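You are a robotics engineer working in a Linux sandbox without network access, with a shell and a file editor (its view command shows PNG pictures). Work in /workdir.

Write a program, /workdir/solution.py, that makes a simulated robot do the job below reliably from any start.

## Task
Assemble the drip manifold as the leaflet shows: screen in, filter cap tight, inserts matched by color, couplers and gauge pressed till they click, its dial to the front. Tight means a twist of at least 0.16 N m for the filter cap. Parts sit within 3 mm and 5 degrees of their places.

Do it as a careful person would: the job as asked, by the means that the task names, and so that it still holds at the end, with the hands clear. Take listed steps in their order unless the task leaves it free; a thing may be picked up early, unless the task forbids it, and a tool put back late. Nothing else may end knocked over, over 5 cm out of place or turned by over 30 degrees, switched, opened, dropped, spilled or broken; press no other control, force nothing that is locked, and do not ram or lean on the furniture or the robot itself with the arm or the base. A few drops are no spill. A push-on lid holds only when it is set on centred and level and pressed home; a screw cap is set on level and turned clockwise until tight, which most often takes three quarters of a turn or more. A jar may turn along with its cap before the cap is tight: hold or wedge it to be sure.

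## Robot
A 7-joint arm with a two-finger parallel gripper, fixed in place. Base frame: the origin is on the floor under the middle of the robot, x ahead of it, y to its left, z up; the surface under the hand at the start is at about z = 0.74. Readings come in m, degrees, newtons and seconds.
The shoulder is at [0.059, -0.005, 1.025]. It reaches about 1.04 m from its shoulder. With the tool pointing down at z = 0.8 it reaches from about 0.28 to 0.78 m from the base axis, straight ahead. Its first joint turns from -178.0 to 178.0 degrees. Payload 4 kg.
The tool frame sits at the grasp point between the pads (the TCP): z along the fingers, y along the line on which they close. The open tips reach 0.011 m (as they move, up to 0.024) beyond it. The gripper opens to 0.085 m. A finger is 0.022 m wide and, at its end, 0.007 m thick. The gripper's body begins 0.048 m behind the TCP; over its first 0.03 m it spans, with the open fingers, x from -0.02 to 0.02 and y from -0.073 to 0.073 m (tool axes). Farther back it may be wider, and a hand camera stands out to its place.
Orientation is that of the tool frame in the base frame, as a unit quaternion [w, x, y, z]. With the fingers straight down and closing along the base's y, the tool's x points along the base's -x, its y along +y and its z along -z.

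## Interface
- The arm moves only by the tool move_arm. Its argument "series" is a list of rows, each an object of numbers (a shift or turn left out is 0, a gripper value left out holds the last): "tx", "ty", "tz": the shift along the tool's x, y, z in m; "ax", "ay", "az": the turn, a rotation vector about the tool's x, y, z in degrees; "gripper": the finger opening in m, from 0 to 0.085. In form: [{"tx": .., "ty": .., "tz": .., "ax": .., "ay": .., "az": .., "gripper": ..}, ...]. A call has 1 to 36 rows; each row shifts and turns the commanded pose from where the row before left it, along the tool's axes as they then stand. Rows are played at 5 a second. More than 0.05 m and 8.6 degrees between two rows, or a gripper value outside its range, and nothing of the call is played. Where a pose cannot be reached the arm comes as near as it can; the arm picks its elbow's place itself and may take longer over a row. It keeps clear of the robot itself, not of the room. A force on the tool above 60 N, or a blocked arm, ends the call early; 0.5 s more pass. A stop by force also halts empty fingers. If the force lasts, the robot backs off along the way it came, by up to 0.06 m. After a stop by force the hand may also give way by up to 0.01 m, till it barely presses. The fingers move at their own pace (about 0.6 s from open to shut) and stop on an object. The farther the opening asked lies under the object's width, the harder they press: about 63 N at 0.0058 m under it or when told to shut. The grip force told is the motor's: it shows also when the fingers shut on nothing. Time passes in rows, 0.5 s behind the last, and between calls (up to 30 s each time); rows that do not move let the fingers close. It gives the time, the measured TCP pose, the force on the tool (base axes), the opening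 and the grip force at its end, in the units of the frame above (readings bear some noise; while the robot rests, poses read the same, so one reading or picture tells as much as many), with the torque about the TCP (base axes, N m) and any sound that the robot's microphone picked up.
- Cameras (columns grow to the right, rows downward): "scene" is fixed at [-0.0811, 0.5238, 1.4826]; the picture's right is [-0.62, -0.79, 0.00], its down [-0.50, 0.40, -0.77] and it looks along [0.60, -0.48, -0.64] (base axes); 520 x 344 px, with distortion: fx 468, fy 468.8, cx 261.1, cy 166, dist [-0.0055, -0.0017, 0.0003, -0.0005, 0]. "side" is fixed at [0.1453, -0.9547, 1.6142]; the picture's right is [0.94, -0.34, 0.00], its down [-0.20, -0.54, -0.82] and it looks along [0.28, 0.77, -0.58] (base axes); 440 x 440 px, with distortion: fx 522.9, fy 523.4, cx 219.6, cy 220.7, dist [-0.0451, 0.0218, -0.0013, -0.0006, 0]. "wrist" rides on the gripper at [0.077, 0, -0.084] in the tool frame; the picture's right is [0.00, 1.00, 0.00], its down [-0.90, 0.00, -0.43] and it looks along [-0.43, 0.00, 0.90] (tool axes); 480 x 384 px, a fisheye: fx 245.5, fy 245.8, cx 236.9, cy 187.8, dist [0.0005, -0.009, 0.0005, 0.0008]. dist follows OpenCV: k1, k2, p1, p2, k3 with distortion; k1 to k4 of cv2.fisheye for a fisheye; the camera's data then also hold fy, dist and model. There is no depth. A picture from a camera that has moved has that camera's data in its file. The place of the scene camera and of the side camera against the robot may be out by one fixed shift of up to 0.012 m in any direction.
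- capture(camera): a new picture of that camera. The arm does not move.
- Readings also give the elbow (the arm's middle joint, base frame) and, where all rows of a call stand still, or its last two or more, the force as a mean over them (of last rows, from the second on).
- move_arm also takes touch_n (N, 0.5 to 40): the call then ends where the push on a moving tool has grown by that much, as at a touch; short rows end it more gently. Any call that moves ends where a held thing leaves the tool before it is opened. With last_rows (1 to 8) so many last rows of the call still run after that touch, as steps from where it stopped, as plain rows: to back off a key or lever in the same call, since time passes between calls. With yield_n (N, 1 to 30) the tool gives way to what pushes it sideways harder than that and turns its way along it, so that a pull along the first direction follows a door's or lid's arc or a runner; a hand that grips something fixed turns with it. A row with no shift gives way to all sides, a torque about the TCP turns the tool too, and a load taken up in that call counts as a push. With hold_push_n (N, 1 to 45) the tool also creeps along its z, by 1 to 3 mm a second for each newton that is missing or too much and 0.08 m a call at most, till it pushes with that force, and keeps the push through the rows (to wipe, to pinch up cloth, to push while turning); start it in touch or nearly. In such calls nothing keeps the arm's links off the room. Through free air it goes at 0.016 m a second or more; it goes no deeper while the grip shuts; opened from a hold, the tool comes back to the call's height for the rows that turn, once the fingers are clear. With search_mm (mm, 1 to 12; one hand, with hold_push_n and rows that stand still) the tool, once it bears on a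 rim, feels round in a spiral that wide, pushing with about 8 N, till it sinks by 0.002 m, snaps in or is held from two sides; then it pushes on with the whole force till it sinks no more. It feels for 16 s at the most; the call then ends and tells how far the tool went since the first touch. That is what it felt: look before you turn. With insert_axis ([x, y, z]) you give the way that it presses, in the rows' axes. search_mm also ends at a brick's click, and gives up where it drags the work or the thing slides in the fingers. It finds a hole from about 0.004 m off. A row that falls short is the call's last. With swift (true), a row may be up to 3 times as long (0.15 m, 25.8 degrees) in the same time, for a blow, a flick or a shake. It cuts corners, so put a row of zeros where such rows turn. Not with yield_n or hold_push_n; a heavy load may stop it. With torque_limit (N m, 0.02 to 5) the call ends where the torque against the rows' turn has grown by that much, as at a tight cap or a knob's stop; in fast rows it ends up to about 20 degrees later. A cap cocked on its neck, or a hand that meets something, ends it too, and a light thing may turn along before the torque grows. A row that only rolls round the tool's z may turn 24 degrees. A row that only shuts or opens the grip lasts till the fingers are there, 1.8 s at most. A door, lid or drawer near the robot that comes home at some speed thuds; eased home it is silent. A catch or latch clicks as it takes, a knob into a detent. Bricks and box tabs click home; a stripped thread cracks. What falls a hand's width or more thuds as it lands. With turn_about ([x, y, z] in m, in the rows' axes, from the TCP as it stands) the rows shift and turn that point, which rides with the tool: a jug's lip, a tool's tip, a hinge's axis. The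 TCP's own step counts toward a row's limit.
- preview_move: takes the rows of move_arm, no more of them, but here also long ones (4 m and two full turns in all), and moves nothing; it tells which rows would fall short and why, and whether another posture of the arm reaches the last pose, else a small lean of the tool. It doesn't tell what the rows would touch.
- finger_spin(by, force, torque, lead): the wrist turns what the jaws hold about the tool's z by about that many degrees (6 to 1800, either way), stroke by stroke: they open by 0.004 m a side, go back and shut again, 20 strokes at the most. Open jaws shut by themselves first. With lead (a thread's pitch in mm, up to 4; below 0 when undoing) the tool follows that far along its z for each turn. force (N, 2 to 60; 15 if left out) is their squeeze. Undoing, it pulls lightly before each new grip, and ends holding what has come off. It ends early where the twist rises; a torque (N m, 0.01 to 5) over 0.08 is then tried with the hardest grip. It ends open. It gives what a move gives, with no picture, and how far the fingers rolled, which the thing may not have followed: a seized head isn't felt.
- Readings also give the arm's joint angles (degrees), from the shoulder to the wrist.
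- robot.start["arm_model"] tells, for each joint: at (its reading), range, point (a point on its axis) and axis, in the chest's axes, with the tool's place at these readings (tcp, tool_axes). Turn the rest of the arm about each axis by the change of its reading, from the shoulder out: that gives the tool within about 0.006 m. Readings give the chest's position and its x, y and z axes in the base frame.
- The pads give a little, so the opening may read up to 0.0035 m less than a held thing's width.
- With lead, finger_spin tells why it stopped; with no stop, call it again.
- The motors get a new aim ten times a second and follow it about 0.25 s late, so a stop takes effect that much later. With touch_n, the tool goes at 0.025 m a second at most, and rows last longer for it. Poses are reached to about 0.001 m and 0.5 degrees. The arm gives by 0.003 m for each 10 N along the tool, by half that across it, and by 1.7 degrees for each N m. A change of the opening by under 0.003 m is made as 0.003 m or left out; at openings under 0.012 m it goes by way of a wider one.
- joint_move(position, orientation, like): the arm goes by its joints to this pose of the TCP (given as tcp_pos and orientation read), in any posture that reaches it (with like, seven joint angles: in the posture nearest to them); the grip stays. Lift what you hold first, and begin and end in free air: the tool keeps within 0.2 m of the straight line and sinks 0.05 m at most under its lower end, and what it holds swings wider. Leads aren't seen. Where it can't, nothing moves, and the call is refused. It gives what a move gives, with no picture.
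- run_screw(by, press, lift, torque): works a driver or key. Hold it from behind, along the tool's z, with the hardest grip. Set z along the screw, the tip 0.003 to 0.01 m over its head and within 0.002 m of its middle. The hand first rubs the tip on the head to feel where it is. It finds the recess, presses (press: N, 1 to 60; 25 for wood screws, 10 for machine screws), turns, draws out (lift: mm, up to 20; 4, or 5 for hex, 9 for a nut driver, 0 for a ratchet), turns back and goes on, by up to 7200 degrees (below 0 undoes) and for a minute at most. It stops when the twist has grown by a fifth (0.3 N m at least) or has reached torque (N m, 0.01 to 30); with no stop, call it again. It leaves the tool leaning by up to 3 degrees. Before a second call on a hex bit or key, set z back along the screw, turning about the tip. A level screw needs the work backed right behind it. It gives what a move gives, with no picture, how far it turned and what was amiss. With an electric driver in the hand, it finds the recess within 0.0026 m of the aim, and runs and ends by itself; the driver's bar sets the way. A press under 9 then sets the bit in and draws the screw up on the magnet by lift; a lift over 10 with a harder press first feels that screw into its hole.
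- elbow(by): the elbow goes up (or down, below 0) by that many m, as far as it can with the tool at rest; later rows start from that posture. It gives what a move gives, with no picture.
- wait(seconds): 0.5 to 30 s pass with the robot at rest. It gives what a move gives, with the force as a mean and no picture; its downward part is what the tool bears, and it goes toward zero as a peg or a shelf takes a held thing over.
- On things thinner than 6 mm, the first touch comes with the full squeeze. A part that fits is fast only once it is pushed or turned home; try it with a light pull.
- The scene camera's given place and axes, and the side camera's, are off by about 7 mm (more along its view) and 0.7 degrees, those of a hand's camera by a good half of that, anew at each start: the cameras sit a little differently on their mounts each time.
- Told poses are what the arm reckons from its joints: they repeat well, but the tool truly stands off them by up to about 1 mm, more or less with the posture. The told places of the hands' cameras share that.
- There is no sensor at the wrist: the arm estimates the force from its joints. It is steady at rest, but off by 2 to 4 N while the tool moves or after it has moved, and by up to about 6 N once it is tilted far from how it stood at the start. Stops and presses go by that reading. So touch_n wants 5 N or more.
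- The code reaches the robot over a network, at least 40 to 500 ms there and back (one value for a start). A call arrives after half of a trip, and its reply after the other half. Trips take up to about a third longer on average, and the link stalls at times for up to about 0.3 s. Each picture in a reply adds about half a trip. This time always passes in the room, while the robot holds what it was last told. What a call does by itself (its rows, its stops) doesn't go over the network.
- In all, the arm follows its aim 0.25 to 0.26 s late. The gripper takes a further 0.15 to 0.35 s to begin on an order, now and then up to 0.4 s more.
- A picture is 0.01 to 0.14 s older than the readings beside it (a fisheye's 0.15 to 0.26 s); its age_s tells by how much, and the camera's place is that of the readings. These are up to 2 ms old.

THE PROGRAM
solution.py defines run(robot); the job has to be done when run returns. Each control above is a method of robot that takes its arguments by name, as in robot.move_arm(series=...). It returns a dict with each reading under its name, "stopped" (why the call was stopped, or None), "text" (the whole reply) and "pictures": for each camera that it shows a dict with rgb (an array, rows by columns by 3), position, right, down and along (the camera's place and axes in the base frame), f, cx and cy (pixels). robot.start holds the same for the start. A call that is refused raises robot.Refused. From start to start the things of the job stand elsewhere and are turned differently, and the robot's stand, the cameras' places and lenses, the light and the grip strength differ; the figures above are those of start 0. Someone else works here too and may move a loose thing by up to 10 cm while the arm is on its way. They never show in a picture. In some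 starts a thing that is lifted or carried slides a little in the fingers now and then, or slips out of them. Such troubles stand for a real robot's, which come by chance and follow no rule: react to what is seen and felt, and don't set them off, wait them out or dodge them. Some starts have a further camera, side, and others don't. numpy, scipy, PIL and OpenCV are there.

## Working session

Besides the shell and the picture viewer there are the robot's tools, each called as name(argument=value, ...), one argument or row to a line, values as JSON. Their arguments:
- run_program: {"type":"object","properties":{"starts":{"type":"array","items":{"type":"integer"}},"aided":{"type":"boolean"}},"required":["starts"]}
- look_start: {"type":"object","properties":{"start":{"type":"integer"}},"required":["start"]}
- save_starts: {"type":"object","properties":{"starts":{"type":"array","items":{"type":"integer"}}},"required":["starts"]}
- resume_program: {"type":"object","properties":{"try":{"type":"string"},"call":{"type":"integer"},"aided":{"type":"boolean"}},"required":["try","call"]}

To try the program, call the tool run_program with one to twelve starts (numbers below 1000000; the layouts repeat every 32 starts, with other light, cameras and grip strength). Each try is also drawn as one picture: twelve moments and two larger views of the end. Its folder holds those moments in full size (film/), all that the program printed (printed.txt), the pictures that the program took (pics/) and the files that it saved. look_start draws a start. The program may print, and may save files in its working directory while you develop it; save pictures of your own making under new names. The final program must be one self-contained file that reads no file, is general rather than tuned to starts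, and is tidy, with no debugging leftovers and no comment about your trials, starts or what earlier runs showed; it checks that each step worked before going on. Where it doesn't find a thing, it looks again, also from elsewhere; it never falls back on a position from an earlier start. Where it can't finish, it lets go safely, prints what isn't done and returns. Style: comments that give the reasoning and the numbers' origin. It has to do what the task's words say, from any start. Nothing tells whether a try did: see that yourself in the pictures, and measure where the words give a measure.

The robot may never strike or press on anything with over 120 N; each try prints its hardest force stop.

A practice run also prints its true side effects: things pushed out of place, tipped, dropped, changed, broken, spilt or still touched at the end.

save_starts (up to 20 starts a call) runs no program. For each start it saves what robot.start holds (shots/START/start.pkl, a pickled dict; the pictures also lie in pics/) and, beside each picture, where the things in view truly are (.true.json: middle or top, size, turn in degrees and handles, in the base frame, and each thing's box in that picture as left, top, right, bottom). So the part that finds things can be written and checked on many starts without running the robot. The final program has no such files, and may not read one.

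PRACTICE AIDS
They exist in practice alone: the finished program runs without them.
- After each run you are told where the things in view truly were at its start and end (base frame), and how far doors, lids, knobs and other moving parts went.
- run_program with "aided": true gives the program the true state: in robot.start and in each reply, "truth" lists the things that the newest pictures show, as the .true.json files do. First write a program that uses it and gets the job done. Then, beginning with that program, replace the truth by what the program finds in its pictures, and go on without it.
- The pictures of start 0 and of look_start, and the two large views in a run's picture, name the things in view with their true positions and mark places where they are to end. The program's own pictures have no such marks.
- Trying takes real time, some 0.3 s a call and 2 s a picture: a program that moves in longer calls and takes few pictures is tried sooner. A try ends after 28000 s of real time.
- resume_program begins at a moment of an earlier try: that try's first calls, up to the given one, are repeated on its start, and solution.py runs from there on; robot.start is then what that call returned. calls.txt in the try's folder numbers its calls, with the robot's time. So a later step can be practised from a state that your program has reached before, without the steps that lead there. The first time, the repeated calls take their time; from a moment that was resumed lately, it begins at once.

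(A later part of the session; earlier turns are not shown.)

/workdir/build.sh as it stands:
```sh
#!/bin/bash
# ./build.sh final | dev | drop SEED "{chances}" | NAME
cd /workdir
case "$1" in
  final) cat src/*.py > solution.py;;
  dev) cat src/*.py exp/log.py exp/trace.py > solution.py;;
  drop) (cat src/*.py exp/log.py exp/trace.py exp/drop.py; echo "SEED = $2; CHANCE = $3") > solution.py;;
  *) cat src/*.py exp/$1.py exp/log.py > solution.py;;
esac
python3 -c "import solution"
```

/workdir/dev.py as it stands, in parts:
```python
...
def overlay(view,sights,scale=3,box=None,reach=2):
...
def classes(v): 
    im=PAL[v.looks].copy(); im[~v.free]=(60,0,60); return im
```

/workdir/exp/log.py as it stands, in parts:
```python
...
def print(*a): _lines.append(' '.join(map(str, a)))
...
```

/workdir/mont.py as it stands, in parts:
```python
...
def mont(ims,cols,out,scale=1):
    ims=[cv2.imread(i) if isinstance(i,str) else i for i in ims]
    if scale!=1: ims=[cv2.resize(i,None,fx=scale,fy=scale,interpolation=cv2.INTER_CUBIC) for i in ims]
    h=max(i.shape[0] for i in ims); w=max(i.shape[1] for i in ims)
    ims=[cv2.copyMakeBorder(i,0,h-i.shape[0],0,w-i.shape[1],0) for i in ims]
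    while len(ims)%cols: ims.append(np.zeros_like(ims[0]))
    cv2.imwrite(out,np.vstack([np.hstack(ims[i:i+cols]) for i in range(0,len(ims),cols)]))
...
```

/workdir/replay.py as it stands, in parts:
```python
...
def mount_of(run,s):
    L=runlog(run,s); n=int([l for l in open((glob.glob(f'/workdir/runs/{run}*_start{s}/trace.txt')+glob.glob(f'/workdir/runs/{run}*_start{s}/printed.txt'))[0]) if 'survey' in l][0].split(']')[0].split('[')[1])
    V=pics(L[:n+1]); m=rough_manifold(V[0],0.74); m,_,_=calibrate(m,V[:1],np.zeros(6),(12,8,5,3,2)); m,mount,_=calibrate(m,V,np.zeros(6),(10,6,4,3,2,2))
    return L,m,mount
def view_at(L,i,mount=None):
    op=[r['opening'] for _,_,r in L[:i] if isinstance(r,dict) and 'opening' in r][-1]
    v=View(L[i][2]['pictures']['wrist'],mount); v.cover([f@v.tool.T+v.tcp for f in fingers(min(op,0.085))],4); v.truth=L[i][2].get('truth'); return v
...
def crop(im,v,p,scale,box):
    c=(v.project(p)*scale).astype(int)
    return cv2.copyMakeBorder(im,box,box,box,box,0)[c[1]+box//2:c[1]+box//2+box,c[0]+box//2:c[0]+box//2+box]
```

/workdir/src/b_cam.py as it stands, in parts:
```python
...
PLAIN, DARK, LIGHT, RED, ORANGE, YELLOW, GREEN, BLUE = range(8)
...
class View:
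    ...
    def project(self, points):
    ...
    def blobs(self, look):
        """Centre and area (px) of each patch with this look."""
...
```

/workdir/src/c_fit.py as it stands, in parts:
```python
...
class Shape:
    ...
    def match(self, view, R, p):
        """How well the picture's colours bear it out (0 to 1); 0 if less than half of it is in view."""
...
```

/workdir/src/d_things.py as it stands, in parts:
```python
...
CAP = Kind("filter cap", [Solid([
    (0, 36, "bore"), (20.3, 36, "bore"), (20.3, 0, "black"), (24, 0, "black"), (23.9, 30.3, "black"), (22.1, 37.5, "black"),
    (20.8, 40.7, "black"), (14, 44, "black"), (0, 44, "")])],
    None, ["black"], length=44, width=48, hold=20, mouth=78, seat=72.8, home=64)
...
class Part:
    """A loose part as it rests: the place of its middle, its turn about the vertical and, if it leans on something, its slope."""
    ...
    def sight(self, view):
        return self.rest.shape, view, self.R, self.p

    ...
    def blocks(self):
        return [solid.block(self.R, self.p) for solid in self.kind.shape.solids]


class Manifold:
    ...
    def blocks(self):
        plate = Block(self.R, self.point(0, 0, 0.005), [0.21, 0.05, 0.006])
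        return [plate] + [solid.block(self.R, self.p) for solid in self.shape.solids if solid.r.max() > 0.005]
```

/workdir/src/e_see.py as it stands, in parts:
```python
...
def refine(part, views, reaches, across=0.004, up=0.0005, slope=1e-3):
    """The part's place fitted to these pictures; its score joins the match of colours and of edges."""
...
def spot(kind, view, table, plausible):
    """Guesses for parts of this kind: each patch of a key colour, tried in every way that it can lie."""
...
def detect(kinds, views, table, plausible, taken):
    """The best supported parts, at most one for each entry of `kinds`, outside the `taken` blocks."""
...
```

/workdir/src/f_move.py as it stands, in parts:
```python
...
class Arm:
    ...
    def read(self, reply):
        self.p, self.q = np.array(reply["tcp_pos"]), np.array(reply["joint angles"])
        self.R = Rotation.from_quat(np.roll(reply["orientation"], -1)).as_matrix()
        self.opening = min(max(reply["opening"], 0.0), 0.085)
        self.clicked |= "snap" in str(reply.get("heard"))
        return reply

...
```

```bash
cd /workdir && cat exp/log.py exp/trace.py exp/drop.py replay.py stats.py t_plan.py; ls; ls runs | tail -30; nproc
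```

```text
import pickle, time, traceback
np.set_printoptions(precision=4, suppress=True, linewidth=170)
_print = print; _lines = []
def print(*a): _lines.append(' '.join(map(str, a)))
class Logged:
    def __init__(s, robot):
        s._r = robot; s.start = robot.start; s.Refused = robot.Refused; s.log = [('start', {}, robot.start)]; s.truth = robot.start.get('truth')
    def __getattr__(s, name):
        f = getattr(s._r, name)
        def call(**kw):
            try: r = f(**kw)
            except s.Refused as e:
                s.log.append((name, kw, str(e))); print('   REFUSED', name, e); raise
            s.log.append((name, kw, {k: v for k, v in r.items() if k != 'arm_model'}))
            if name == 'capture': s.truth = r.get('truth')
            odd = [l for l in r['text'].split('\n') if l.split(':')[0] in ('heard',) or (l.startswith('stopped') and 'changed by as much' not in l)]
            if odd: print('   [%d] %s' % (len(s.log) - 1, name), [l[:150] for l in odd])
            return r
        return call
_run = run
def run(robot):
    robot = Logged(robot); t = time.process_time()
    try: _run(robot)
    except Exception: print(traceback.format_exc())
    pickle.dump(robot.log, open('log.pkl', 'wb'))
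    open('trace.txt', 'w').write('\n'.join(_lines) + '\n')
    _print('|'.join(l.strip()[:60] for l in _lines if not l.startswith('   ') and not l.endswith(' fitted'))[:500], sum(l.endswith(' fitted') for l in _lines), 'fitted')
    _print('calls', len(robot.log), 'pics', sum(l[0] == 'capture' for l in robot.log), 'cpu %.0f' % (time.process_time() - t))


def _mm(v): return np.round(np.array(v) * 1000, 1)
def _truth(job, kind, near):
    name = kind.name.replace(' insert', ' flow insert')
    T = [t for t in (job.robot.truth or []) if t['name'] == name]
    return min(T, key=lambda t: np.linalg.norm(t['centre'] - near)) if T else None
def _vs(job, kind, middle):
    t = _truth(job, kind, middle)
    return '' if t is None else 'vs truth %s tilt %s yaw %s' % (_mm(middle - t['centre']), t['tilt'], t['yaw'])
def _wrap(cls, name, after):
    f = getattr(cls, name)
    def g(self, *a, **k):
        before = copy.copy(self.__dict__)
        r = f(self, *a, **k); log = self.robot.log
        print('    [%d] %s' % (len(log) - 1, name), after(self, r, before, *a, **k)); return r
    setattr(cls, name, g)
_last = {}
_fit = fit_edges
def fit_edges(*a, **k):
    r = _fit(*a, **k); _last['fit'] = r; return r
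_refine = refine
def refine(*a, **k):
    r = _refine(*a, **k); _last['refine'] = r; return r
_ps = port_shift
def port_shift(*a):
    r = _ps(*a); print('      port', r if r is None else _mm(r), 'agree %.2f' % _last['fit'][1]); return r
def _tilt(R): return 't%.0f%s r%.0f' % (np.degrees(np.arccos(np.clip(-R[2, 2], -1, 1))), 'L' if R[2, 0] < -0.01 else '', np.degrees(np.arcsin(R[2, 1])))
_wrap(Job, 'survey', lambda j, r, b: (j.bench.manifold.p, round(j.bench.manifold.yaw, 2), _mm(j.arm.mount[:3]), len(j.bench.parts)))
_wrap(Job, 'confirm', lambda j, r, b, p: '%s score %.2f (agree %.2f) moved %s %s' % (p.kind.name, r.score, _last['fit'][1], _mm(r.middle - p.middle), _vs(j, p.kind, r.middle)))
_wrap(Job, 'take', lambda j, r, b, p, g: '%s lean %.0f open %.4f off %s q %s' % (_tilt(j.arm.R), g.lean, j.arm.opening, _mm(j.held.p - g.p), j.arm.q.round().astype(int)))
_wrap(Job, 'look_in_hand', lambda j, r, b: 'shift %s rot %s agree %.2f %s %s' % (_mm(_last['fit'][0][:3]), np.degrees(_last['fit'][0][3:]).round(1), _last['fit'][1], _tilt(j.arm.R), _vs(j, j.held.kind, j.arm.p + j.arm.R @ (j.held.p + j.held.R[:, 2] * j.held.kind.length / 2))))
_wrap(Job, 'lower', lambda j, r, b, R, f: 'short %.1f xy %s F %s' % (1000 * r, _mm(j.arm.p - j.held.tool(R, f)[0])[:2], j.robot.log[-1][2]['contact_force']))
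_wrap(Job, 'inspect', lambda j, r, b, k, x: 'none' if r is None else 'score %.2f over home %.1f yaw %.1f %s' % (r.score, 1000 * (r.p[2] - j.bench.table - k.home), wrap(r.yaw - j.bench.manifold.yaw), _vs(j, k, r.middle)))
_wrap(Job, 'screw_tight', lambda j, r, b: (r, j.arm.p, j.robot.log[-1][2]['ft_torque'], j.robot.log[-1][2]['stopped']))
_wrap(Arm, 'push', lambda a, r, b, f, **k: '%s N snap %s moved %s F %s -> %s' % (f, a.clicked, _mm(a.p - b['p']), a.robot.log[-2][2]['contact_force'], a.robot.log[-1][2]['contact_force']))
_wrap(Job, 'find', lambda j, r, b, k: '%s at %s %s' % (k.name, r.middle, (k.rests.index(r.rest), round(r.yaw), round(r.slope), round(r.score, 2), _vs(j, k, r.middle))))
_wrap(Job, 'set_down', lambda j, r, b, k: '')
_wrap(Job, 'press_on_top', lambda j, r, b, t: j.arm.clicked)
_T = Trouble.__init__
def _t(self, *a):
    _T(self, *a)
    if 'not where' in a[0]: print('      (score %.2f agree %.2f)' % (_last['refine'].score, _last['fit'][1]))
Trouble.__init__ = _t

import random
_carry = Job.carry
_done = set()
def carry(self, poses):
    kind, arm = self.held.kind, self.arm
    rng = random.Random(str(self.robot.start['tcp_pos']) + kind.name + str(SEED))
    if kind not in _done and rng.random() < CHANCE.get(kind.name.split()[-1], 0):
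        _done.add(kind)
        f = rng.choice([0, 0.05, 0.15, 0.3, 0.5, 0.7, 0.9]); goal = poses[0][1]
        d = (goal - arm.p) * [1, 1, 0]
        if f == 0: arm.glide(arm.p + rng.uniform(0.03, 0.08) * UP)
        else:
            self.rise(); p = arm.p + f * d
            arm.travel(hover(p, arm.R, arm.body(), self.bench.travel_blocks()), arm.R, self.bench.travel_blocks())
        v = unit(d) * rng.uniform(0.003, 0.012) * (0.3 if f == 0 else 1) + 0.003 * UP
        row = dict(zip(('tx', 'ty', 'tz'), map(float, v @ arm.R)))
        arm.read(self.robot.move_arm(series=[dict(row, gripper=arm.opening + 0.012)] + [row] * 3))
        arm.grip(0); print('  DROP', kind.name, f)
    return _carry(self, poses)
Job.carry = carry
# replays a logged run offline with the run's own solution.py (or the current one), calling hook(job, name, index) at wrapped methods
from dev import *
class End(Exception): pass
class Replay:
    class Refused(Exception): pass
    def __init__(s,L,stop=None): s.L=L; s.i=0; s.start=L[0][2]; s.stop=stop or len(L)
    def __getattr__(s,name):
        def call(**kw):
            s.i+=1
            if s.i>=s.stop or s.L[s.i][0]!=name: raise End((s.i,name))
            if isinstance(s.L[s.i][2],str): raise s.Refused(s.L[s.i][2])
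            return s.L[s.i][2]
        return call
def mount_of(run,s):
    L=runlog(run,s); n=int([l for l in open((glob.glob(f'/workdir/runs/{run}*_start{s}/trace.txt')+glob.glob(f'/workdir/runs/{run}*_start{s}/printed.txt'))[0]) if 'survey' in l][0].split(']')[0].split('[')[1])
    V=pics(L[:n+1]); m=rough_manifold(V[0],0.74); m,_,_=calibrate(m,V[:1],np.zeros(6),(12,8,5,3,2)); m,mount,_=calibrate(m,V,np.zeros(6),(10,6,4,3,2,2))
    return L,m,mount
def view_at(L,i,mount=None):
    op=[r['opening'] for _,_,r in L[:i] if isinstance(r,dict) and 'opening' in r][-1]
    v=View(L[i][2]['pictures']['wrist'],mount); v.cover([f@v.tool.T+v.tcp for f in fingers(min(op,0.085))],4); v.truth=L[i][2].get('truth'); return v
def true_part(v,kind):
    T=[t for t in v.truth if t['name']==kind.name.replace(' insert',' flow insert')]
    t=min(T,key=lambda t:np.linalg.norm(t['centre']-v.tcp))
    return Part(kind,kind.lying,t['centre'],t['yaw']+180) if t['tilt']>45 else Part(kind,kind.standing,t['centre'],t['yaw'])
def crop(im,v,p,scale,box):
    c=(v.project(p)*scale).astype(int)
    return cv2.copyMakeBorder(im,box,box,box,box,0)[c[1]+box//2:c[1]+box//2+box,c[0]+box//2:c[0]+box//2+box]
import glob,re,sys,numpy as np
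rows=[]
for run in sys.argv[1:]:
  for d in sorted(glob.glob(f'runs/{run}_start*')):
    f=glob.glob(d+'/trace.txt') or [d+'/printed.txt']; kind=''
    for l in open(f[0]):
        m=re.search(r'\] confirm (.*?) score (\S+)',l)
        if m: kind=m.group(1); rows.append(('confirm',kind,float(m.group(2)),d,l))
        m=re.search(r'look_in_hand shift \[(.*?)\] rot \[(.*?)\] agree (\S+) \S+ \S+ vs truth \[(.*?)\] tilt (\S+)',l)
        if m:
            s,r,v=[np.array(m.group(k).split(),float) for k in (1,2,4)]
            if np.abs(s).max()>1.8 or np.abs(r).max()>2.5 or float(m.group(5))>2 or float(m.group(3))<0.5: print(d[5:],kind,l.strip()[:150])
        m=re.search(r'inspect score (\S+)',l)
        if m: rows.append(('inspect',kind,float(m.group(1)),d,l))
        m=re.search(r'lower short (\S+)',l)
        if m and float(m.group(1))>2.5: print(d[5:],kind,l.strip()[:100])
for what in ('confirm','inspect'):
    for k in sorted({r[1] for r in rows}):
        v=sorted(r[2] for r in rows if r[:2]==(what,k)); print(what,k,len(v),v[:5])
from dev import *
from tools_truth import truth
def bench_from_truth(s):
    T=truth(s); st=pickle.load(open(f'shots/{s}/start.pkl','rb'))
    get=lambda n:[t for t in T if n in t['name']]
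    V=[View(st['pictures'][c]) for c in ('scene','side')]
    if get('manifold'): t=get('manifold')[0]; m=Manifold([*t['centre'][:2],0.74],t['yaw'],('red','green','blue'))
    else: m=Manifold([*{0:(.54,.09),1:(.59,.14),4:(.64,.14),9:(.54,.09),18:(.54,.14)}[s],0.74],-90,('red','green','blue'))
    fx=find_leaflet(V,m)+[Block(np.eye(3),m.point(-0.41,0.325,0.043),[0.175,0.045])]
    b=Bench(m,fx)
    for k in [SCREEN,CAP,GAUGE,COUPLER,*INSERTS.values()]:
        for t in get(k.name.replace(' insert',' flow')):
            b.parts.append(Part(k,k.lying,[*t['centre'][:2],0.74+k.lying.height],t['yaw']+180) if t['tilt']>45 else Part(k,k.rests[0],t['centre'],t['yaw'] if k is GAUGE else 0))
    b.update([p.kind for p in b.parts],[])
    return b,Kinematics(st)
def desc(g,R,p,k):
    tcp,tool=g.tool(R,p); q=k.posture(tcp,tool)
    return 't%.0f%s r%.0f j7 %.0f j3 %.0f'%(np.degrees(np.arccos(-tool[2,2].clip(-1,1))),'L' if tool[2,0]<-0.01 else '',np.degrees(np.arcsin(tool[2,1])),q[6],q[2])
if __name__=='__main__':
  for s in eval(sys.argv[1]):
    b,k=bench_from_truth(s); pl=Planner(k,b); o=[]; t0=time.time()
    steps=[(SCREEN,-.125),(CAP,-.125)]+[(INSERTS[c],x) for c,x in zip(b.manifold.colours,OUTLETS_X)]+[(COUPLER,x) for x in OUTLETS_X]+[(GAUGE,-.045)]
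    for kind,x in steps:
        part=min([p for p in b.parts if p.kind is kind],key=lambda p:np.linalg.norm(p.p[:2]))
        poses=b.port_poses(kind,x); g=pl.best_grasp(part,poses); tag=''
        for rest in (kind.standing,kind.lying):
            if g is None: poses=b.table_poses(kind,rest); g=pl.best_grasp(part,poses); tag='STAGE '
        b.parts.remove(part)
        if g is None: o.append(kind.name+' NONE')
        elif g.lean>1 or kind is GAUGE: o.append('%s%s%s: %s -> %s'%(tag,kind.name.split()[1],'(ly)' if part.rest is kind.lying else '',desc(g,part.R,part.p,k),desc(g,*pl.best_place(g,poses)[1],k)))
        b.manifold.add(kind,x)
    print(s,'%.0fs'%(time.time()-t0),' | '.join(o),flush=True)
ba.py
build.sh
dev.py
exp
geo_man.py
geo_parts.py
mont.py
pics
rect.py
refit.py
replay.py
runs
shots
show.py
solution.py
src
start0
stats.py
t_plan.py
t_rough.py
t_survey.py
tools_truth.py
view
010_start0
010_start1
011_start1
012_start0
012_start1
012_start2
012_start3
012_start4
012_start5
012_start6
012_start7
013_start10
013_start11
013_start12
013_start13
013_start14
013_start15
013_start16
013_start17
013_start18
013_start19
013_start8
013_start9
014_start2
015_start10
015_start12
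015_start13
015_start16
015_start4
015_start9
2
```

```bash
cd /workdir && ./build.sh final && cat dev.py && cat t_survey.py
```

```text
import glob,pickle,sys,time
exec(''.join(open(f).read() for f in sorted(glob.glob('/workdir/src/*.py'))))
from mont import mont
np.set_printoptions(precision=4,suppress=True,linewidth=170)
def load(run): return pickle.load(open(glob.glob(f'/workdir/runs/{run}*/log.pkl')[0],'rb'))
def bgr(v): return np.ascontiguousarray(v.rgb[...,::-1].astype(np.uint8))
def overlay(view,sights,scale=3,box=None,reach=2):
    im=cv2.resize(bgr(view),None,fx=scale,fy=scale,interpolation=cv2.INTER_CUBIC)
    allp=[]
    for shape,R,p in sights:
        pts,px,n,st=shape.outline(view,R,p); off,con=find_edges(view,px,n,st,reach); allp.append(px)
        for a,o,c in zip(px,off,con):
            cv2.circle(im,tuple(np.round(((a+0.5)*scale-0.5)*8).astype(int).tolist()),6,(0,255,0) if abs(o)<0.5 and c>0.12 else (0,255,255) if abs(o)<1 and c>0.12 else (255,0,255),-1,cv2.LINE_AA,3)
    if box:
        allp=np.vstack(allp)
        c=((allp.min(0)+allp.max(0))/2*scale).astype(int) if len(allp) else np.array([240,190])*scale
        im=cv2.copyMakeBorder(im,box,box,box,box,0)[c[1]+box//2:c[1]+box//2+box,c[0]+box//2:c[0]+box//2+box]
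    return im
def locate(shape,P):
    # (solid, segment, share, angle) for points on the shape
    best=np.full(len(P),np.inf); out=np.zeros((len(P),4))
    for si,s in enumerate(shape.solids):
        q=(P-s.at)@s.axes; r=np.hypot(q[:,0],q[:,1]); h=q[:,2]; a=np.arctan2(q[:,1],q[:,0])
        for k in range(len(s.r)-1):
            d=np.array([s.r[k+1]-s.r[k],s.h[k+1]-s.h[k]]); f=np.clip(((r-s.r[k])*d[0]+(h-s.h[k])*d[1])/(d@d),0,1)
            e=np.hypot(r-s.r[k]-f*d[0],h-s.h[k]-f*d[1]); m=e<best-1e-9
            best[m]=e[m]; out[m]=np.c_[np.full(len(P),si),np.full(len(P),k),f,a][m]
    return out
def place(shape,loc):
    P=np.zeros((len(loc),3))
    for si,s in enumerate(shape.solids):
        m=loc[:,0]==si; k=loc[m,1].astype(int); f=loc[m,2]; a=loc[m,3]
        r=s.r[k]*(1-f)+s.r[k+1]*f; h=s.h[k]*(1-f)+s.h[k+1]*f
        P[m]=np.c_[r*np.cos(a),r*np.sin(a),h]@s.axes.T+s.at
    return P
def fit_shape(build,params,sights,x,spread,reaches=(5,4,3,2,2,2),psig=2.0):
    # build(dict)->shape ; sights(x)->[(view,R,p)]
    names=list(params); n=len(x); z0=np.r_[x,[params[k] for k in names]]; z=z0.copy(); sp=np.r_[spread,[psig]*len(names)]
    for reach in reaches:
        sh=build(dict(zip(names,z[n:]))); found=[]
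        for v,R,p in sights(z[:n]):
            pts,px,nn,st=sh.outline(v,R,p); off,con=find_edges(v,px,nn,st,reach)
            found.append((locate(sh,pts),nn,px+off[:,None]*nn,con))
        con=np.concatenate([f[3] for f in found])
        def miss(y):
            s2=build(dict(zip(names,y[n:])))
            return np.concatenate([((v.project(place(s2,l)@R.T+p)-e)*nn).sum(1) for (v,R,p),(l,nn,e,_) in zip(sights(y[:n]),found)])
        m=miss(z); J=np.column_stack([(miss(z+0.01*d)-m)/0.01 for d in np.diag(sp)]); left=m
        for tol in (reach,reach/2,reach/4,reach/4):
            w=np.minimum(con/0.4,1)**2/(1+(left/tol)**2)**2
            mv=-np.linalg.solve(J.T@(J*w[:,None])+np.eye(len(z)),J.T@(w*m)+(z-z0)/sp); left=m+J@mv
        z=z+mv*sp
    print('n',len(m),'median',np.median(np.abs(left[con>0.2])).round(3),'agree',np.mean((np.abs(left)<1)&(con>0.12)).round(3))
    return z[:n],dict(zip(names,np.round(z[n:],2).tolist()))
def runlog(run,s): return pickle.load(open(glob.glob(f'/workdir/runs/{run}*_start{s}/log.pkl')[0],'rb'))
def pics(L,mount=None):
    out=[];op=0.085
    for i,(name,kw,r) in enumerate(L):
        if isinstance(r,dict) and 'opening' in r: op=min(r['opening'],0.085)
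        if name=='capture' and 'wrist' in r['pictures']:
            v=View(r['pictures']['wrist'],mount); v.cover([f@v.tool.T+v.tcp for f in fingers(op)],4); v.index=i; v.truth=r.get('truth'); out.append(v)
    return out
def things(L):
    out={}
    for name,kw,r in L:
        for t in (r.get('truth') or []) if isinstance(r,dict) else []: out[(t['name'],tuple(t['centre']))]=t
    return list(out.values())
def draw(v,blocks,scale=1):
    im=bgr(v).copy()
    for b in blocks:
        if len(b.half)==3:
            C=np.array(list(itertools.product((-1,1),repeat=3)))*b.half
            segs=[np.linspace(a,c,12) for a,c in itertools.combinations(C,2) if (a!=c).sum()==1]
        else:
            a=np.linspace(0,2*np.pi,30); segs=[np.c_[b.half[0]*np.cos(a),b.half[0]*np.sin(a),0*a+z*b.half[1]] for z in (-1,1)]
        for sg in segs: cv2.polylines(im,[np.round(v.project(sg@b.R.T+b.centre)*8).astype(np.int32)],False,(255,0,255),1,cv2.LINE_AA,3)
    return im
PAL=np.array([(128,128,128),(0,0,0),(255,255,255),(0,0,255),(0,128,255),(0,255,255),(0,200,0),(255,0,0)],np.uint8)
def classes(v): 
    im=PAL[v.looks].copy(); im[~v.free]=(60,0,60); return im
from dev import *
ims=[]
for s in (1,4,5,6,7,9,12,15,16,19):
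    L=runlog('009',s); V=pics(L); T=things(L); t0=time.time()
    m=rough_manifold(V[0],0.74); m,_,_=calibrate(m,V[:1],np.zeros(6),(12,8,5,3,2))
    m,mount,agree=calibrate(m,V,np.zeros(6),(10,6,4,3,2,2))
    t1=time.time()
    print(s,'man',m.p,round(m.yaw,2),'mount',(mount[:3]*1000).round(1),np.degrees(mount[3:]).round(2),round(agree,2))
    lf=find_leaflet(V[:3],m); hs=find_hose(V,m); t2=time.time()
    tl=[t for t in T if t['name']=='leaflet'][0]; th=[t for t in T if 'hose' in t['name'] and 'coil' in t['name']][0]
    foot=lf[0].centre-lf[0].R[:,2]*0.1485
    print('   leaflet',(foot+lf[1].R[:,1]*0.0965-tl['centre'])[:2].round(3),round(bearing(lf[1].R[:,0])-tl['yaw'],1),'hose',[(h.centre-th['centre']).round(3) for h in hs])
    kinds=[SCREEN,CAP,GAUGE,*INSERTS.values()]+[COUPLER]*3
    P=detect(kinds,V,m.p[2],lambda p: np.linalg.norm(p-m.p)<0.6 and all(b.distance(p)>0 for b in lf+hs),m.blocks()+lf+hs)
    o=[]
    for p in P:
        t=min(T,key=lambda t:np.linalg.norm(t['centre']-p.middle))
        o.append('%s/%d %.2f %s%s'%(p.kind.name.split()[p.kind not in INSERTS.values()],p.kind.rests.index(p.rest),p.score,((p.middle-t['centre'])*1000).round().astype(int),' %.0f'%wrap(p.yaw-t['yaw']) if p.rest.turns else ''))
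    print('  ',len(P),'; '.join(o)); print('   time %.1f %.1f %.1f'%(t1-t0,t2-t1,time.time()-t2))
    if s==5: ims=[draw(v,lf+hs+[b for p in P for b in p.blocks()]) for v in V]
mont(ims,4,'view/a.png')
```

run_program(
  starts=[33,38,42],
)

```text
start 33: the program ran to its end; ended at 707 s after 326 calls; force stops 0; side effects: none; picture: runs/016_start33/film.png
truly, at the start (base frame, m): filter screen middle [0.458, 0.407, 0.775], turned -82.0 degrees; red flow insert middle [0.597, -0.134, 0.761], turned -83.0 degrees; green flow insert middle [0.506, -0.145, 0.761], turned -83.0 degrees; blue flow insert middle [0.552, -0.139, 0.761], turned -83.0 degrees; filter cap middle [0.629, 0.399, 0.762], turned -174.0 degrees; pressure gauge middle [0.649, -0.128, 0.781], turned -83.0 degrees; hose coupler middle [0.457, -0.236, 0.768], turned -85.0 degrees; hose coupler middle [0.64, -0.239, 0.768], turned -89.0 degrees; hose coupler middle [0.705, -0.273, 0.756], turned -96.0 degrees; drip manifold middle [0.59, 0.14, 0.779], turned -90.0 degrees; parts holder middle [0.577, -0.136, 0.751], turned -83.0 degrees
truly, at the end (base frame, m): filter screen middle [0.59, 0.265, 0.807], turned -98.0 degrees; red flow insert middle [0.59, 0.111, 0.816], turned -54.0 degrees; green flow insert middle [0.59, 0.045, 0.816], turned -69.0 degrees; blue flow insert middle [0.59, -0.02, 0.816], turned -69.0 degrees; filter cap middle [0.59, 0.265, 0.826], turned 176.0 degrees; pressure gauge middle [0.59, 0.185, 0.828], turned -90.0 degrees; hose coupler middle [0.59, 0.11, 0.826], turned -24.0 degrees; hose coupler middle [0.59, 0.045, 0.826], turned -14.0 degrees; hose coupler middle [0.59, -0.02, 0.826], turned -180.0 degrees; drip manifold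 middle [0.59, 0.14, 0.779], turned -90.0 degrees; leaflet middle [0.865, 0.045, 0.873], turned -98.0 degrees; parts holder middle [0.577, -0.136, 0.751], turned -83.0 degrees
filter screen fitted
filter cap fitted
red insert fitted
green insert fitted
blue insert fitted
  the hose coupler is not where it was
hose coupler fitted
hose coupler fitted
hose coupler fitted
pressure gauge fitted

start 38: the program ran to its end; ended at 690 s after 334 calls; force stops 0; side effects: none; picture: runs/016_start38/film.png
truly, at the start (base frame, m): filter screen middle [0.458, -0.226, 0.775], turned -106.0 degrees; red flow insert middle [0.24, -0.645, 0.761], turned -142.0 degrees; green flow insert middle [0.184, -0.572, 0.761], turned -142.0 degrees; blue flow insert middle [0.212, -0.609, 0.761], turned -142.0 degrees; filter cap middle [0.647, -0.272, 0.762], turned -135.0 degrees; pressure gauge middle [0.272, -0.686, 0.781], turned -142.0 degrees; hose coupler middle [0.133, -0.501, 0.768], turned -145.0 degrees; hose coupler middle [0.144, -0.684, 0.756], turned 133.0 degrees; hose coupler middle [0.259, -0.762, 0.768], turned -138.0 degrees; parts holder middle [0.228, -0.629, 0.751], turned -142.0 degrees
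truly, at the end (base frame, m): filter screen middle [0.499, -0.336, 0.807], turned -122.0 degrees; red flow insert middle [0.389, -0.446, 0.816], turned -128.0 degrees; green flow insert middle [0.343, -0.492, 0.816], turned -125.0 degrees; blue flow insert middle [0.297, -0.537, 0.816], turned -128.0 degrees; filter cap middle [0.499, -0.336, 0.826], turned -147.0 degrees; pressure gauge middle [0.442, -0.393, 0.828], turned -132.0 degrees; hose coupler middle [0.389, -0.446, 0.826], turned -130.0 degrees; hose coupler middle [0.343, -0.492, 0.826], turned 135.0 degrees; hose coupler middle [0.297, -0.537, 0.826], turned -63.0 degrees; drip manifold middle [0.41, -0.424, 0.779], turned -135.0 degrees; leaflet middle [0.568, -0.673, 0.873], turned -139.0 degrees; parts holder middle [0.228, -0.629, 0.751], turned -143.0 degrees
filter screen fitted
filter cap fitted
red insert fitted
green insert fitted
blue insert fitted
hose coupler fitted
hose coupler fitted
hose coupler fitted
pressure gauge fitted

start 42: the program ran to its end; ended at 777 s after 343 calls; force stops 0; side effects: none; picture: runs/016_start42/film.png
truly, at the start (base frame, m): filter screen middle [0.453, 0.309, 0.775], turned -94.0 degrees; red flow insert middle [0.593, -0.132, 0.761], turned -90.0 degrees; green flow insert middle [0.501, -0.132, 0.761], turned -90.0 degrees; blue flow insert middle [0.547, -0.132, 0.761], turned -90.0 degrees; filter cap middle [0.643, 0.4, 0.762], turned -85.0 degrees; pressure gauge middle [0.645, -0.132, 0.781], turned -90.0 degrees; hose coupler middle [0.515, -0.212, 0.768], turned -98.0 degrees; hose coupler middle [0.718, -0.127, 0.768], turned -85.0 degrees; hose coupler middle [0.698, -0.208, 0.756], turned 16.0 degrees
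truly, at the end (base frame, m): filter screen middle [0.591, 0.265, 0.807], turned -109.0 degrees; red flow insert middle [0.591, 0.11, 0.816], turned -60.0 degrees; green flow insert middle [0.591, 0.045, 0.816], turned -76.0 degrees; blue flow insert middle [0.591, -0.02, 0.816], turned -74.0 degrees; filter cap middle [0.59, 0.265, 0.826], turned -82.0 degrees; pressure gauge middle [0.59, 0.185, 0.828], turned -91.0 degrees; hose coupler middle [0.59, 0.11, 0.826], turned -54.0 degrees; hose coupler middle [0.59, -0.02, 0.826], turned -98.0 degrees; hose coupler middle [0.59, 0.045, 0.826], turned 180.0 degrees; drip manifold middle [0.59, 0.14, 0.779], turned -90.0 degrees; leaflet middle [0.906, 0.047, 0.873], turned -105.0 degrees; parts holder middle [0.572, -0.132, 0.751], turned -90.0 degrees
filter screen fitted
filter cap fitted
red insert fitted
green insert fitted
blue insert fitted
hose coupler fitted
hose coupler fitted
hose coupler fitted
pressure gauge fitted
```

```bash
cd /workdir && for s in 10 12 13 16; do echo == $s; grep -n -A3 -m3 DROP runs/015_start$s/trace.txt | cut -c1-200; done; grep -n -i "cap\|DROP" runs/015_start*/trace.txt | grep -i "find\|DROP filter cap\|confirm" | cut -c1-220 | head -30
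```

```text
== 10
7:  DROP filter screen 0.05
8-  the filter screen is not in the fingers
9-      port [0.7 0.  0.2] agree 0.57
10-      port [ 0.2 -0.3  0.2] agree 0.48
== 12
7:  DROP filter screen 0.15
8-  the filter screen is not in the fingers
9-      port [-0.2  0.1  0.1] agree 0.55
10-      port [0.  0.5 0. ] agree 0.45
== 13
6:  DROP filter screen 0.7
7-  the filter screen is not in the fingers
8-      port [ 0.2  0.1 -0.2] agree 0.53
9-      port [ 0.   0.2 -0.1] agree 0.39
== 16
7:  DROP filter screen 0.05
8-  the filter screen is not in the fingers
9-      port [0.  0.3 0.1] agree 0.57
10-      port [0.4 0.5 0.4] agree 0.44
runs/015_start4/trace.txt:23:    [95] find filter cap at [0.6893 0.4457 0.7613] (0, 0, 0, np.float64(0.89), 'vs truth [ 1.3  1.7 -0.7] tilt 0 yaw -68.0')
runs/015_start4/trace.txt:24:    [100] confirm filter cap score 0.51 (agree 0.58) moved [-0.9 -0.3 -0.1] vs truth [ 0.4  1.4 -0.8] tilt 0 yaw -68.0
runs/015_start4/trace.txt:25:    [104] confirm filter cap score 0.63 (agree 0.64) moved [ 0.4 -0.2  0.3] vs truth [ 0.8  1.2 -0.5] tilt 0 yaw -68.0
runs/015_start4/trace.txt:32:    [125] confirm filter cap score 0.71 (agree 0.75) moved [0.6 0.5 0.4] vs truth [1.  1.5 0.1] tilt 0 yaw -69.0
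runs/015_start4/trace.txt:33:    [129] confirm filter cap score 0.75 (agree 0.77) moved [ 0.4 -0.3  0.4] vs truth [1.4 1.1 0.5] tilt 0 yaw -69.0
runs/015_start9/trace.txt:17:    [72] find filter cap at [0.5875 0.3476 0.7623] (0, 0, 0, np.float64(0.75), 'vs truth [-0.5 -0.4  0.3] tilt 0 yaw -102.0')
runs/015_start9/trace.txt:18:    [76] confirm filter cap score 0.75 (agree 0.82) moved [ 0.3 -0.3 -0.1] vs truth [-0.2 -0.7  0.2] tilt 0 yaw -102.0
runs/015_start9/trace.txt:19:    [80] confirm filter cap score 0.83 (agree 0.83) moved [ 0.2 -0.   0.5] vs truth [ 0.1 -0.7  0.7] tilt 0 yaw -102.0
runs/015_start9/trace.txt:22:  DROP filter cap 0.15
runs/015_start9/trace.txt:28:    [111] find filter cap at [0.5473 0.461  0.7625] (0, 0, 0, np.float64(0.35), 'vs truth [-0.7  6.  -0.5] tilt 90 yaw 179.0')
runs/015_start9/trace.txt:35:    [141] find filter cap at [0.548  0.4537 0.7625] (0, 0, 0, np.float64(0.49), 'vs truth [-0.  -1.3 -0.5] tilt 90 yaw 179.0')
runs/015_start9/trace.txt:36:    [145] confirm filter cap score 0.50 (agree 0.50) moved [ 0.8 -0.5 -0.1] vs truth [ 0.8 -1.8 -0.6] tilt 90 yaw 179.0
runs/015_start9/trace.txt:43:    [176] find filter cap at [0.5501 0.4523 0.7644] (1, 177, 0, np.float64(0.85), 'vs truth [ 0.1 -0.7  1.4] tilt 90 yaw 177.0')
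runs/015_start9/trace.txt:44:    [180] confirm filter cap score 0.93 (agree 0.94) moved [ 0.1  0.1 -0. ] vs truth [ 0.2 -0.6  1.4] tilt 90 yaw 177.0
runs/015_start9/trace.txt:45:    [184] confirm filter cap score 0.92 (agree 0.93) moved [ 0.2 -0.1  0.1] vs truth [ 0.4 -0.8  1.5] tilt 90 yaw 177.0
runs/015_start9/trace.txt:52:    [206] confirm filter cap score 0.67 (agree 0.72) moved [ 0.1 -0.5  8.2] vs truth [ 0.  -0.8  0.8] tilt 0 yaw -180.0
runs/015_start9/trace.txt:53:    [210] confirm filter cap score 0.76 (agree 0.79) moved [0.9 0.4 0.9] vs truth [ 0.9 -0.4  1.7] tilt 0 yaw -180.0
```

```bash
cd /workdir && cat > t_lost.py <<'E'
from replay import *
run=sys.argv[1]; kind=eval(sys.argv[3]); 
for s in eval(sys.argv[2]):
    L,m,mount=mount_of(run,s)
    tr=open(glob.glob(f'runs/{run}_start{s}/trace.txt')[0]).read().split('\n')
    k=[i for i,l in enumerate(tr) if 'DROP' in l and kind.name in l][0]
    n=int([l for l in tr[k:] if '] inspect' in l][0].split(']')[0].split('[')[1])
    idx=[i for i in range(n+1,len(L)) if L[i][0]=='capture'][:int(sys.argv[4])]
    for a in range(0,len(idx),3):
        V=[view_at(L,i,mount) for i in idx[a:a+3]]; t0=time.time()
        T=[t for v in V for t in v.truth if t['name']==kind.name.replace(' insert',' flow insert')]
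        P=detect([kind],V,m.p[2],lambda p: np.linalg.norm(p-m.p)<0.7,m.blocks())
        print(s,idx[a:a+3],[(kind.rests.index(p.rest),p.middle,round(p.yaw),round(p.score,2)) for p in P],'truth',[(t['centre'],t['tilt'],t['yaw']) for t in T[:1]],len(T),'%.0fs'%(time.time()-t0),flush=True)
E
python3 t_lost.py 015 "[10,12,13,16]" SCREEN 9; python3 t_lost.py 015 "[9]" CAP 3; sed -n 22,45p runs/015_start9/trace.txt | cut -c1-200
```

```text
10 [66, 69, 72] [(1, array([0.4646, 0.2437, 0.7528]), 182, np.float64(0.81))] truth [([0.466, 0.243, 0.753], 90, 2.0)] 3 0s
10 [76, 79, 82] [(1, array([0.4645, 0.2437, 0.7528]), 1, np.float64(0.78))] truth [([0.466, 0.243, 0.753], 90, 2.0)] 3 0s
10 [86, 89, 92] [(1, array([0.4643, 0.243 , 0.7532]), 1, np.float64(0.76))] truth [([0.466, 0.243, 0.753], 90, 2.0)] 3 0s
12 [67, 70, 73] [(1, array([0.287 , 0.1679, 0.7519]), 14, np.float64(0.73))] truth [([0.287, 0.167, 0.753], 90, 14.0)] 3 0s
12 [77, 80, 83] [(1, array([0.287 , 0.168 , 0.7517]), 194, np.float64(0.76))] truth [([0.287, 0.167, 0.753], 90, 14.0)] 3 0s
12 [87, 90, 93] [(1, array([0.2867, 0.1675, 0.7516]), 195, np.float64(0.71))] truth [([0.287, 0.167, 0.753], 90, 14.0)] 3 0s
13 [68, 71, 74] [(1, array([0.423 , 0.2653, 0.7522]), 296, np.float64(0.53))] truth [([0.423, 0.264, 0.753], 90, 118.0)] 3 1s
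13 [78, 81, 84] [(1, array([0.4234, 0.2649, 0.752 ]), 297, np.float64(0.64))] truth [([0.423, 0.264, 0.753], 90, 118.0)] 3 0s
13 [88, 91, 94] [(1, array([0.4236, 0.2646, 0.7521]), 297, np.float64(0.66))] truth [([0.423, 0.264, 0.753], 90, 118.0)] 3 0s
16 [66, 69, 72] [(1, array([0.3883, 0.5468, 0.7532]), 305, np.float64(0.68))] truth [([0.388, 0.546, 0.753], 90, 124.0)] 3 0s
16 [76, 79, 82] [] truth [([0.388, 0.546, 0.753], 90, 124.0)] 3 0s
16 [86, 89, 92] [(1, array([0.3887, 0.546 , 0.7531]), 305, np.float64(0.54))] truth [([0.388, 0.546, 0.753], 90, 124.0)] 3 0s
9 [105, 108, 111] [(0, array([0.5473, 0.461 , 0.7625]), 0, np.float64(0.35))] truth [([0.548, 0.455, 0.763], 90, 179.0)] 3 1s
  DROP filter cap 0.15
  the filter cap is not in the fingers
      port [ 0.3 -0.1  0.2] agree 0.55
      port [ 0.  -0.1  1. ] agree 0.55
      port [0.1 0.  0.4] agree 0.80
    [101] inspect none
    [111] find filter cap at [0.5473 0.461  0.7625] (0, 0, 0, np.float64(0.35), 'vs truth [-0.7  6.  -0.5] tilt 90 yaw 179.0')
      (score 0.20 agree 0.21)
  the filter cap is not where it was
      port [ 0.4 -0.1  0.3] agree 0.57
      port [ 0.1 -0.   1. ] agree 0.55
      port [-0.   0.1  0.2] agree 0.81
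    [131] inspect none
    [141] find filter cap at [0.548  0.4537 0.7625] (0, 0, 0, np.float64(0.49), 'vs truth [-0.  -1.3 -0.5] tilt 90 yaw 179.0')
    [145] confirm filter cap score 0.50 (agree 0.50) moved [ 0.8 -0.5 -0.1] vs truth [ 0.8 -1.8 -0.6] tilt 90 yaw 179.0
      (score 0.27 agree 0.28)
  the filter cap is not where it was
      port [ 0.3 -0.2  0.4] agree 0.57
      port [-0.1 -0.   0.9] agree 0.54
      port [0.1 0.2 0.2] agree 0.82
    [166] inspect none
    [176] find filter cap at [0.5501 0.4523 0.7644] (1, 177, 0, np.float64(0.85), 'vs truth [ 0.1 -0.7  1.4] tilt 90 yaw 177.0')
    [180] confirm filter cap score 0.93 (agree 0.94) moved [ 0.1  0.1 -0. ] vs truth [ 0.2 -0.6  1.4] tilt 90 yaw 177.0
    [184] confirm filter cap score 0.92 (agree 0.93) moved [ 0.2 -0.1  0.1] vs truth [ 0.4 -0.8  1.5] tilt 90 yaw 177.0
```

```bash
cd /workdir && cat > t.py <<'E'
from replay import *
L,m,mount=mount_of('015',9)
V=[view_at(L,i,mount) for i in (105,108,111,135,138,141)]
T=Part(CAP,CAP.lying,[0.548,0.455,0.7635],178)
ims=[]
for v in V:
    G=spot(CAP,v,m.p[2],lambda p: np.linalg.norm(p-T.middle)<0.05)
    print([(CAP.rests.index(p.rest),p.middle,round(p.yaw),round(p.score,2),round(p.match(v),2)) for p in G],'true',round(T.match(v),2),round(refine(T,[v],(4,2,2)).score,2),[(c.round(),a) for c,a in v.blobs(DARK) if np.linalg.norm(c-v.project(T.middle))<30])
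    ims.append(crop(overlay(v,[T.sight(v)],4),v,T.middle,4,300)); ims.append(crop(cv2.resize(classes(v),None,fx=4,fy=4,interpolation=0),v,T.middle,4,300))
mont(ims,4,'view/a.png')
E
python3 t.py
```

```text
[(1, array([0.5454, 0.4602, 0.7644]), 16, np.float64(0.37), 0.8)] true 0.8 0.66 [(array([257., 294.]), np.int32(396)), (array([251., 292.]), np.int32(91))]Traceback (most recent call last):
  File "/workdir/t.py", line 9, in <module>
    ims.append(crop(overlay(v,[T.sight(v)],4),v,T.middle,4,300)); ims.append(crop(cv2.resize(classes(v),None,fx=4,fy=4,interpolation=0),v,T.middle,4,300))
                    ~~~~~~~^^^^^^^^^^^^^^^^^^
  File "/workdir/dev.py", line 10, in overlay
    for shape,R,p in sights:
        ^^^^^^^^^
ValueError: too many values to unpack (expected 3)
```

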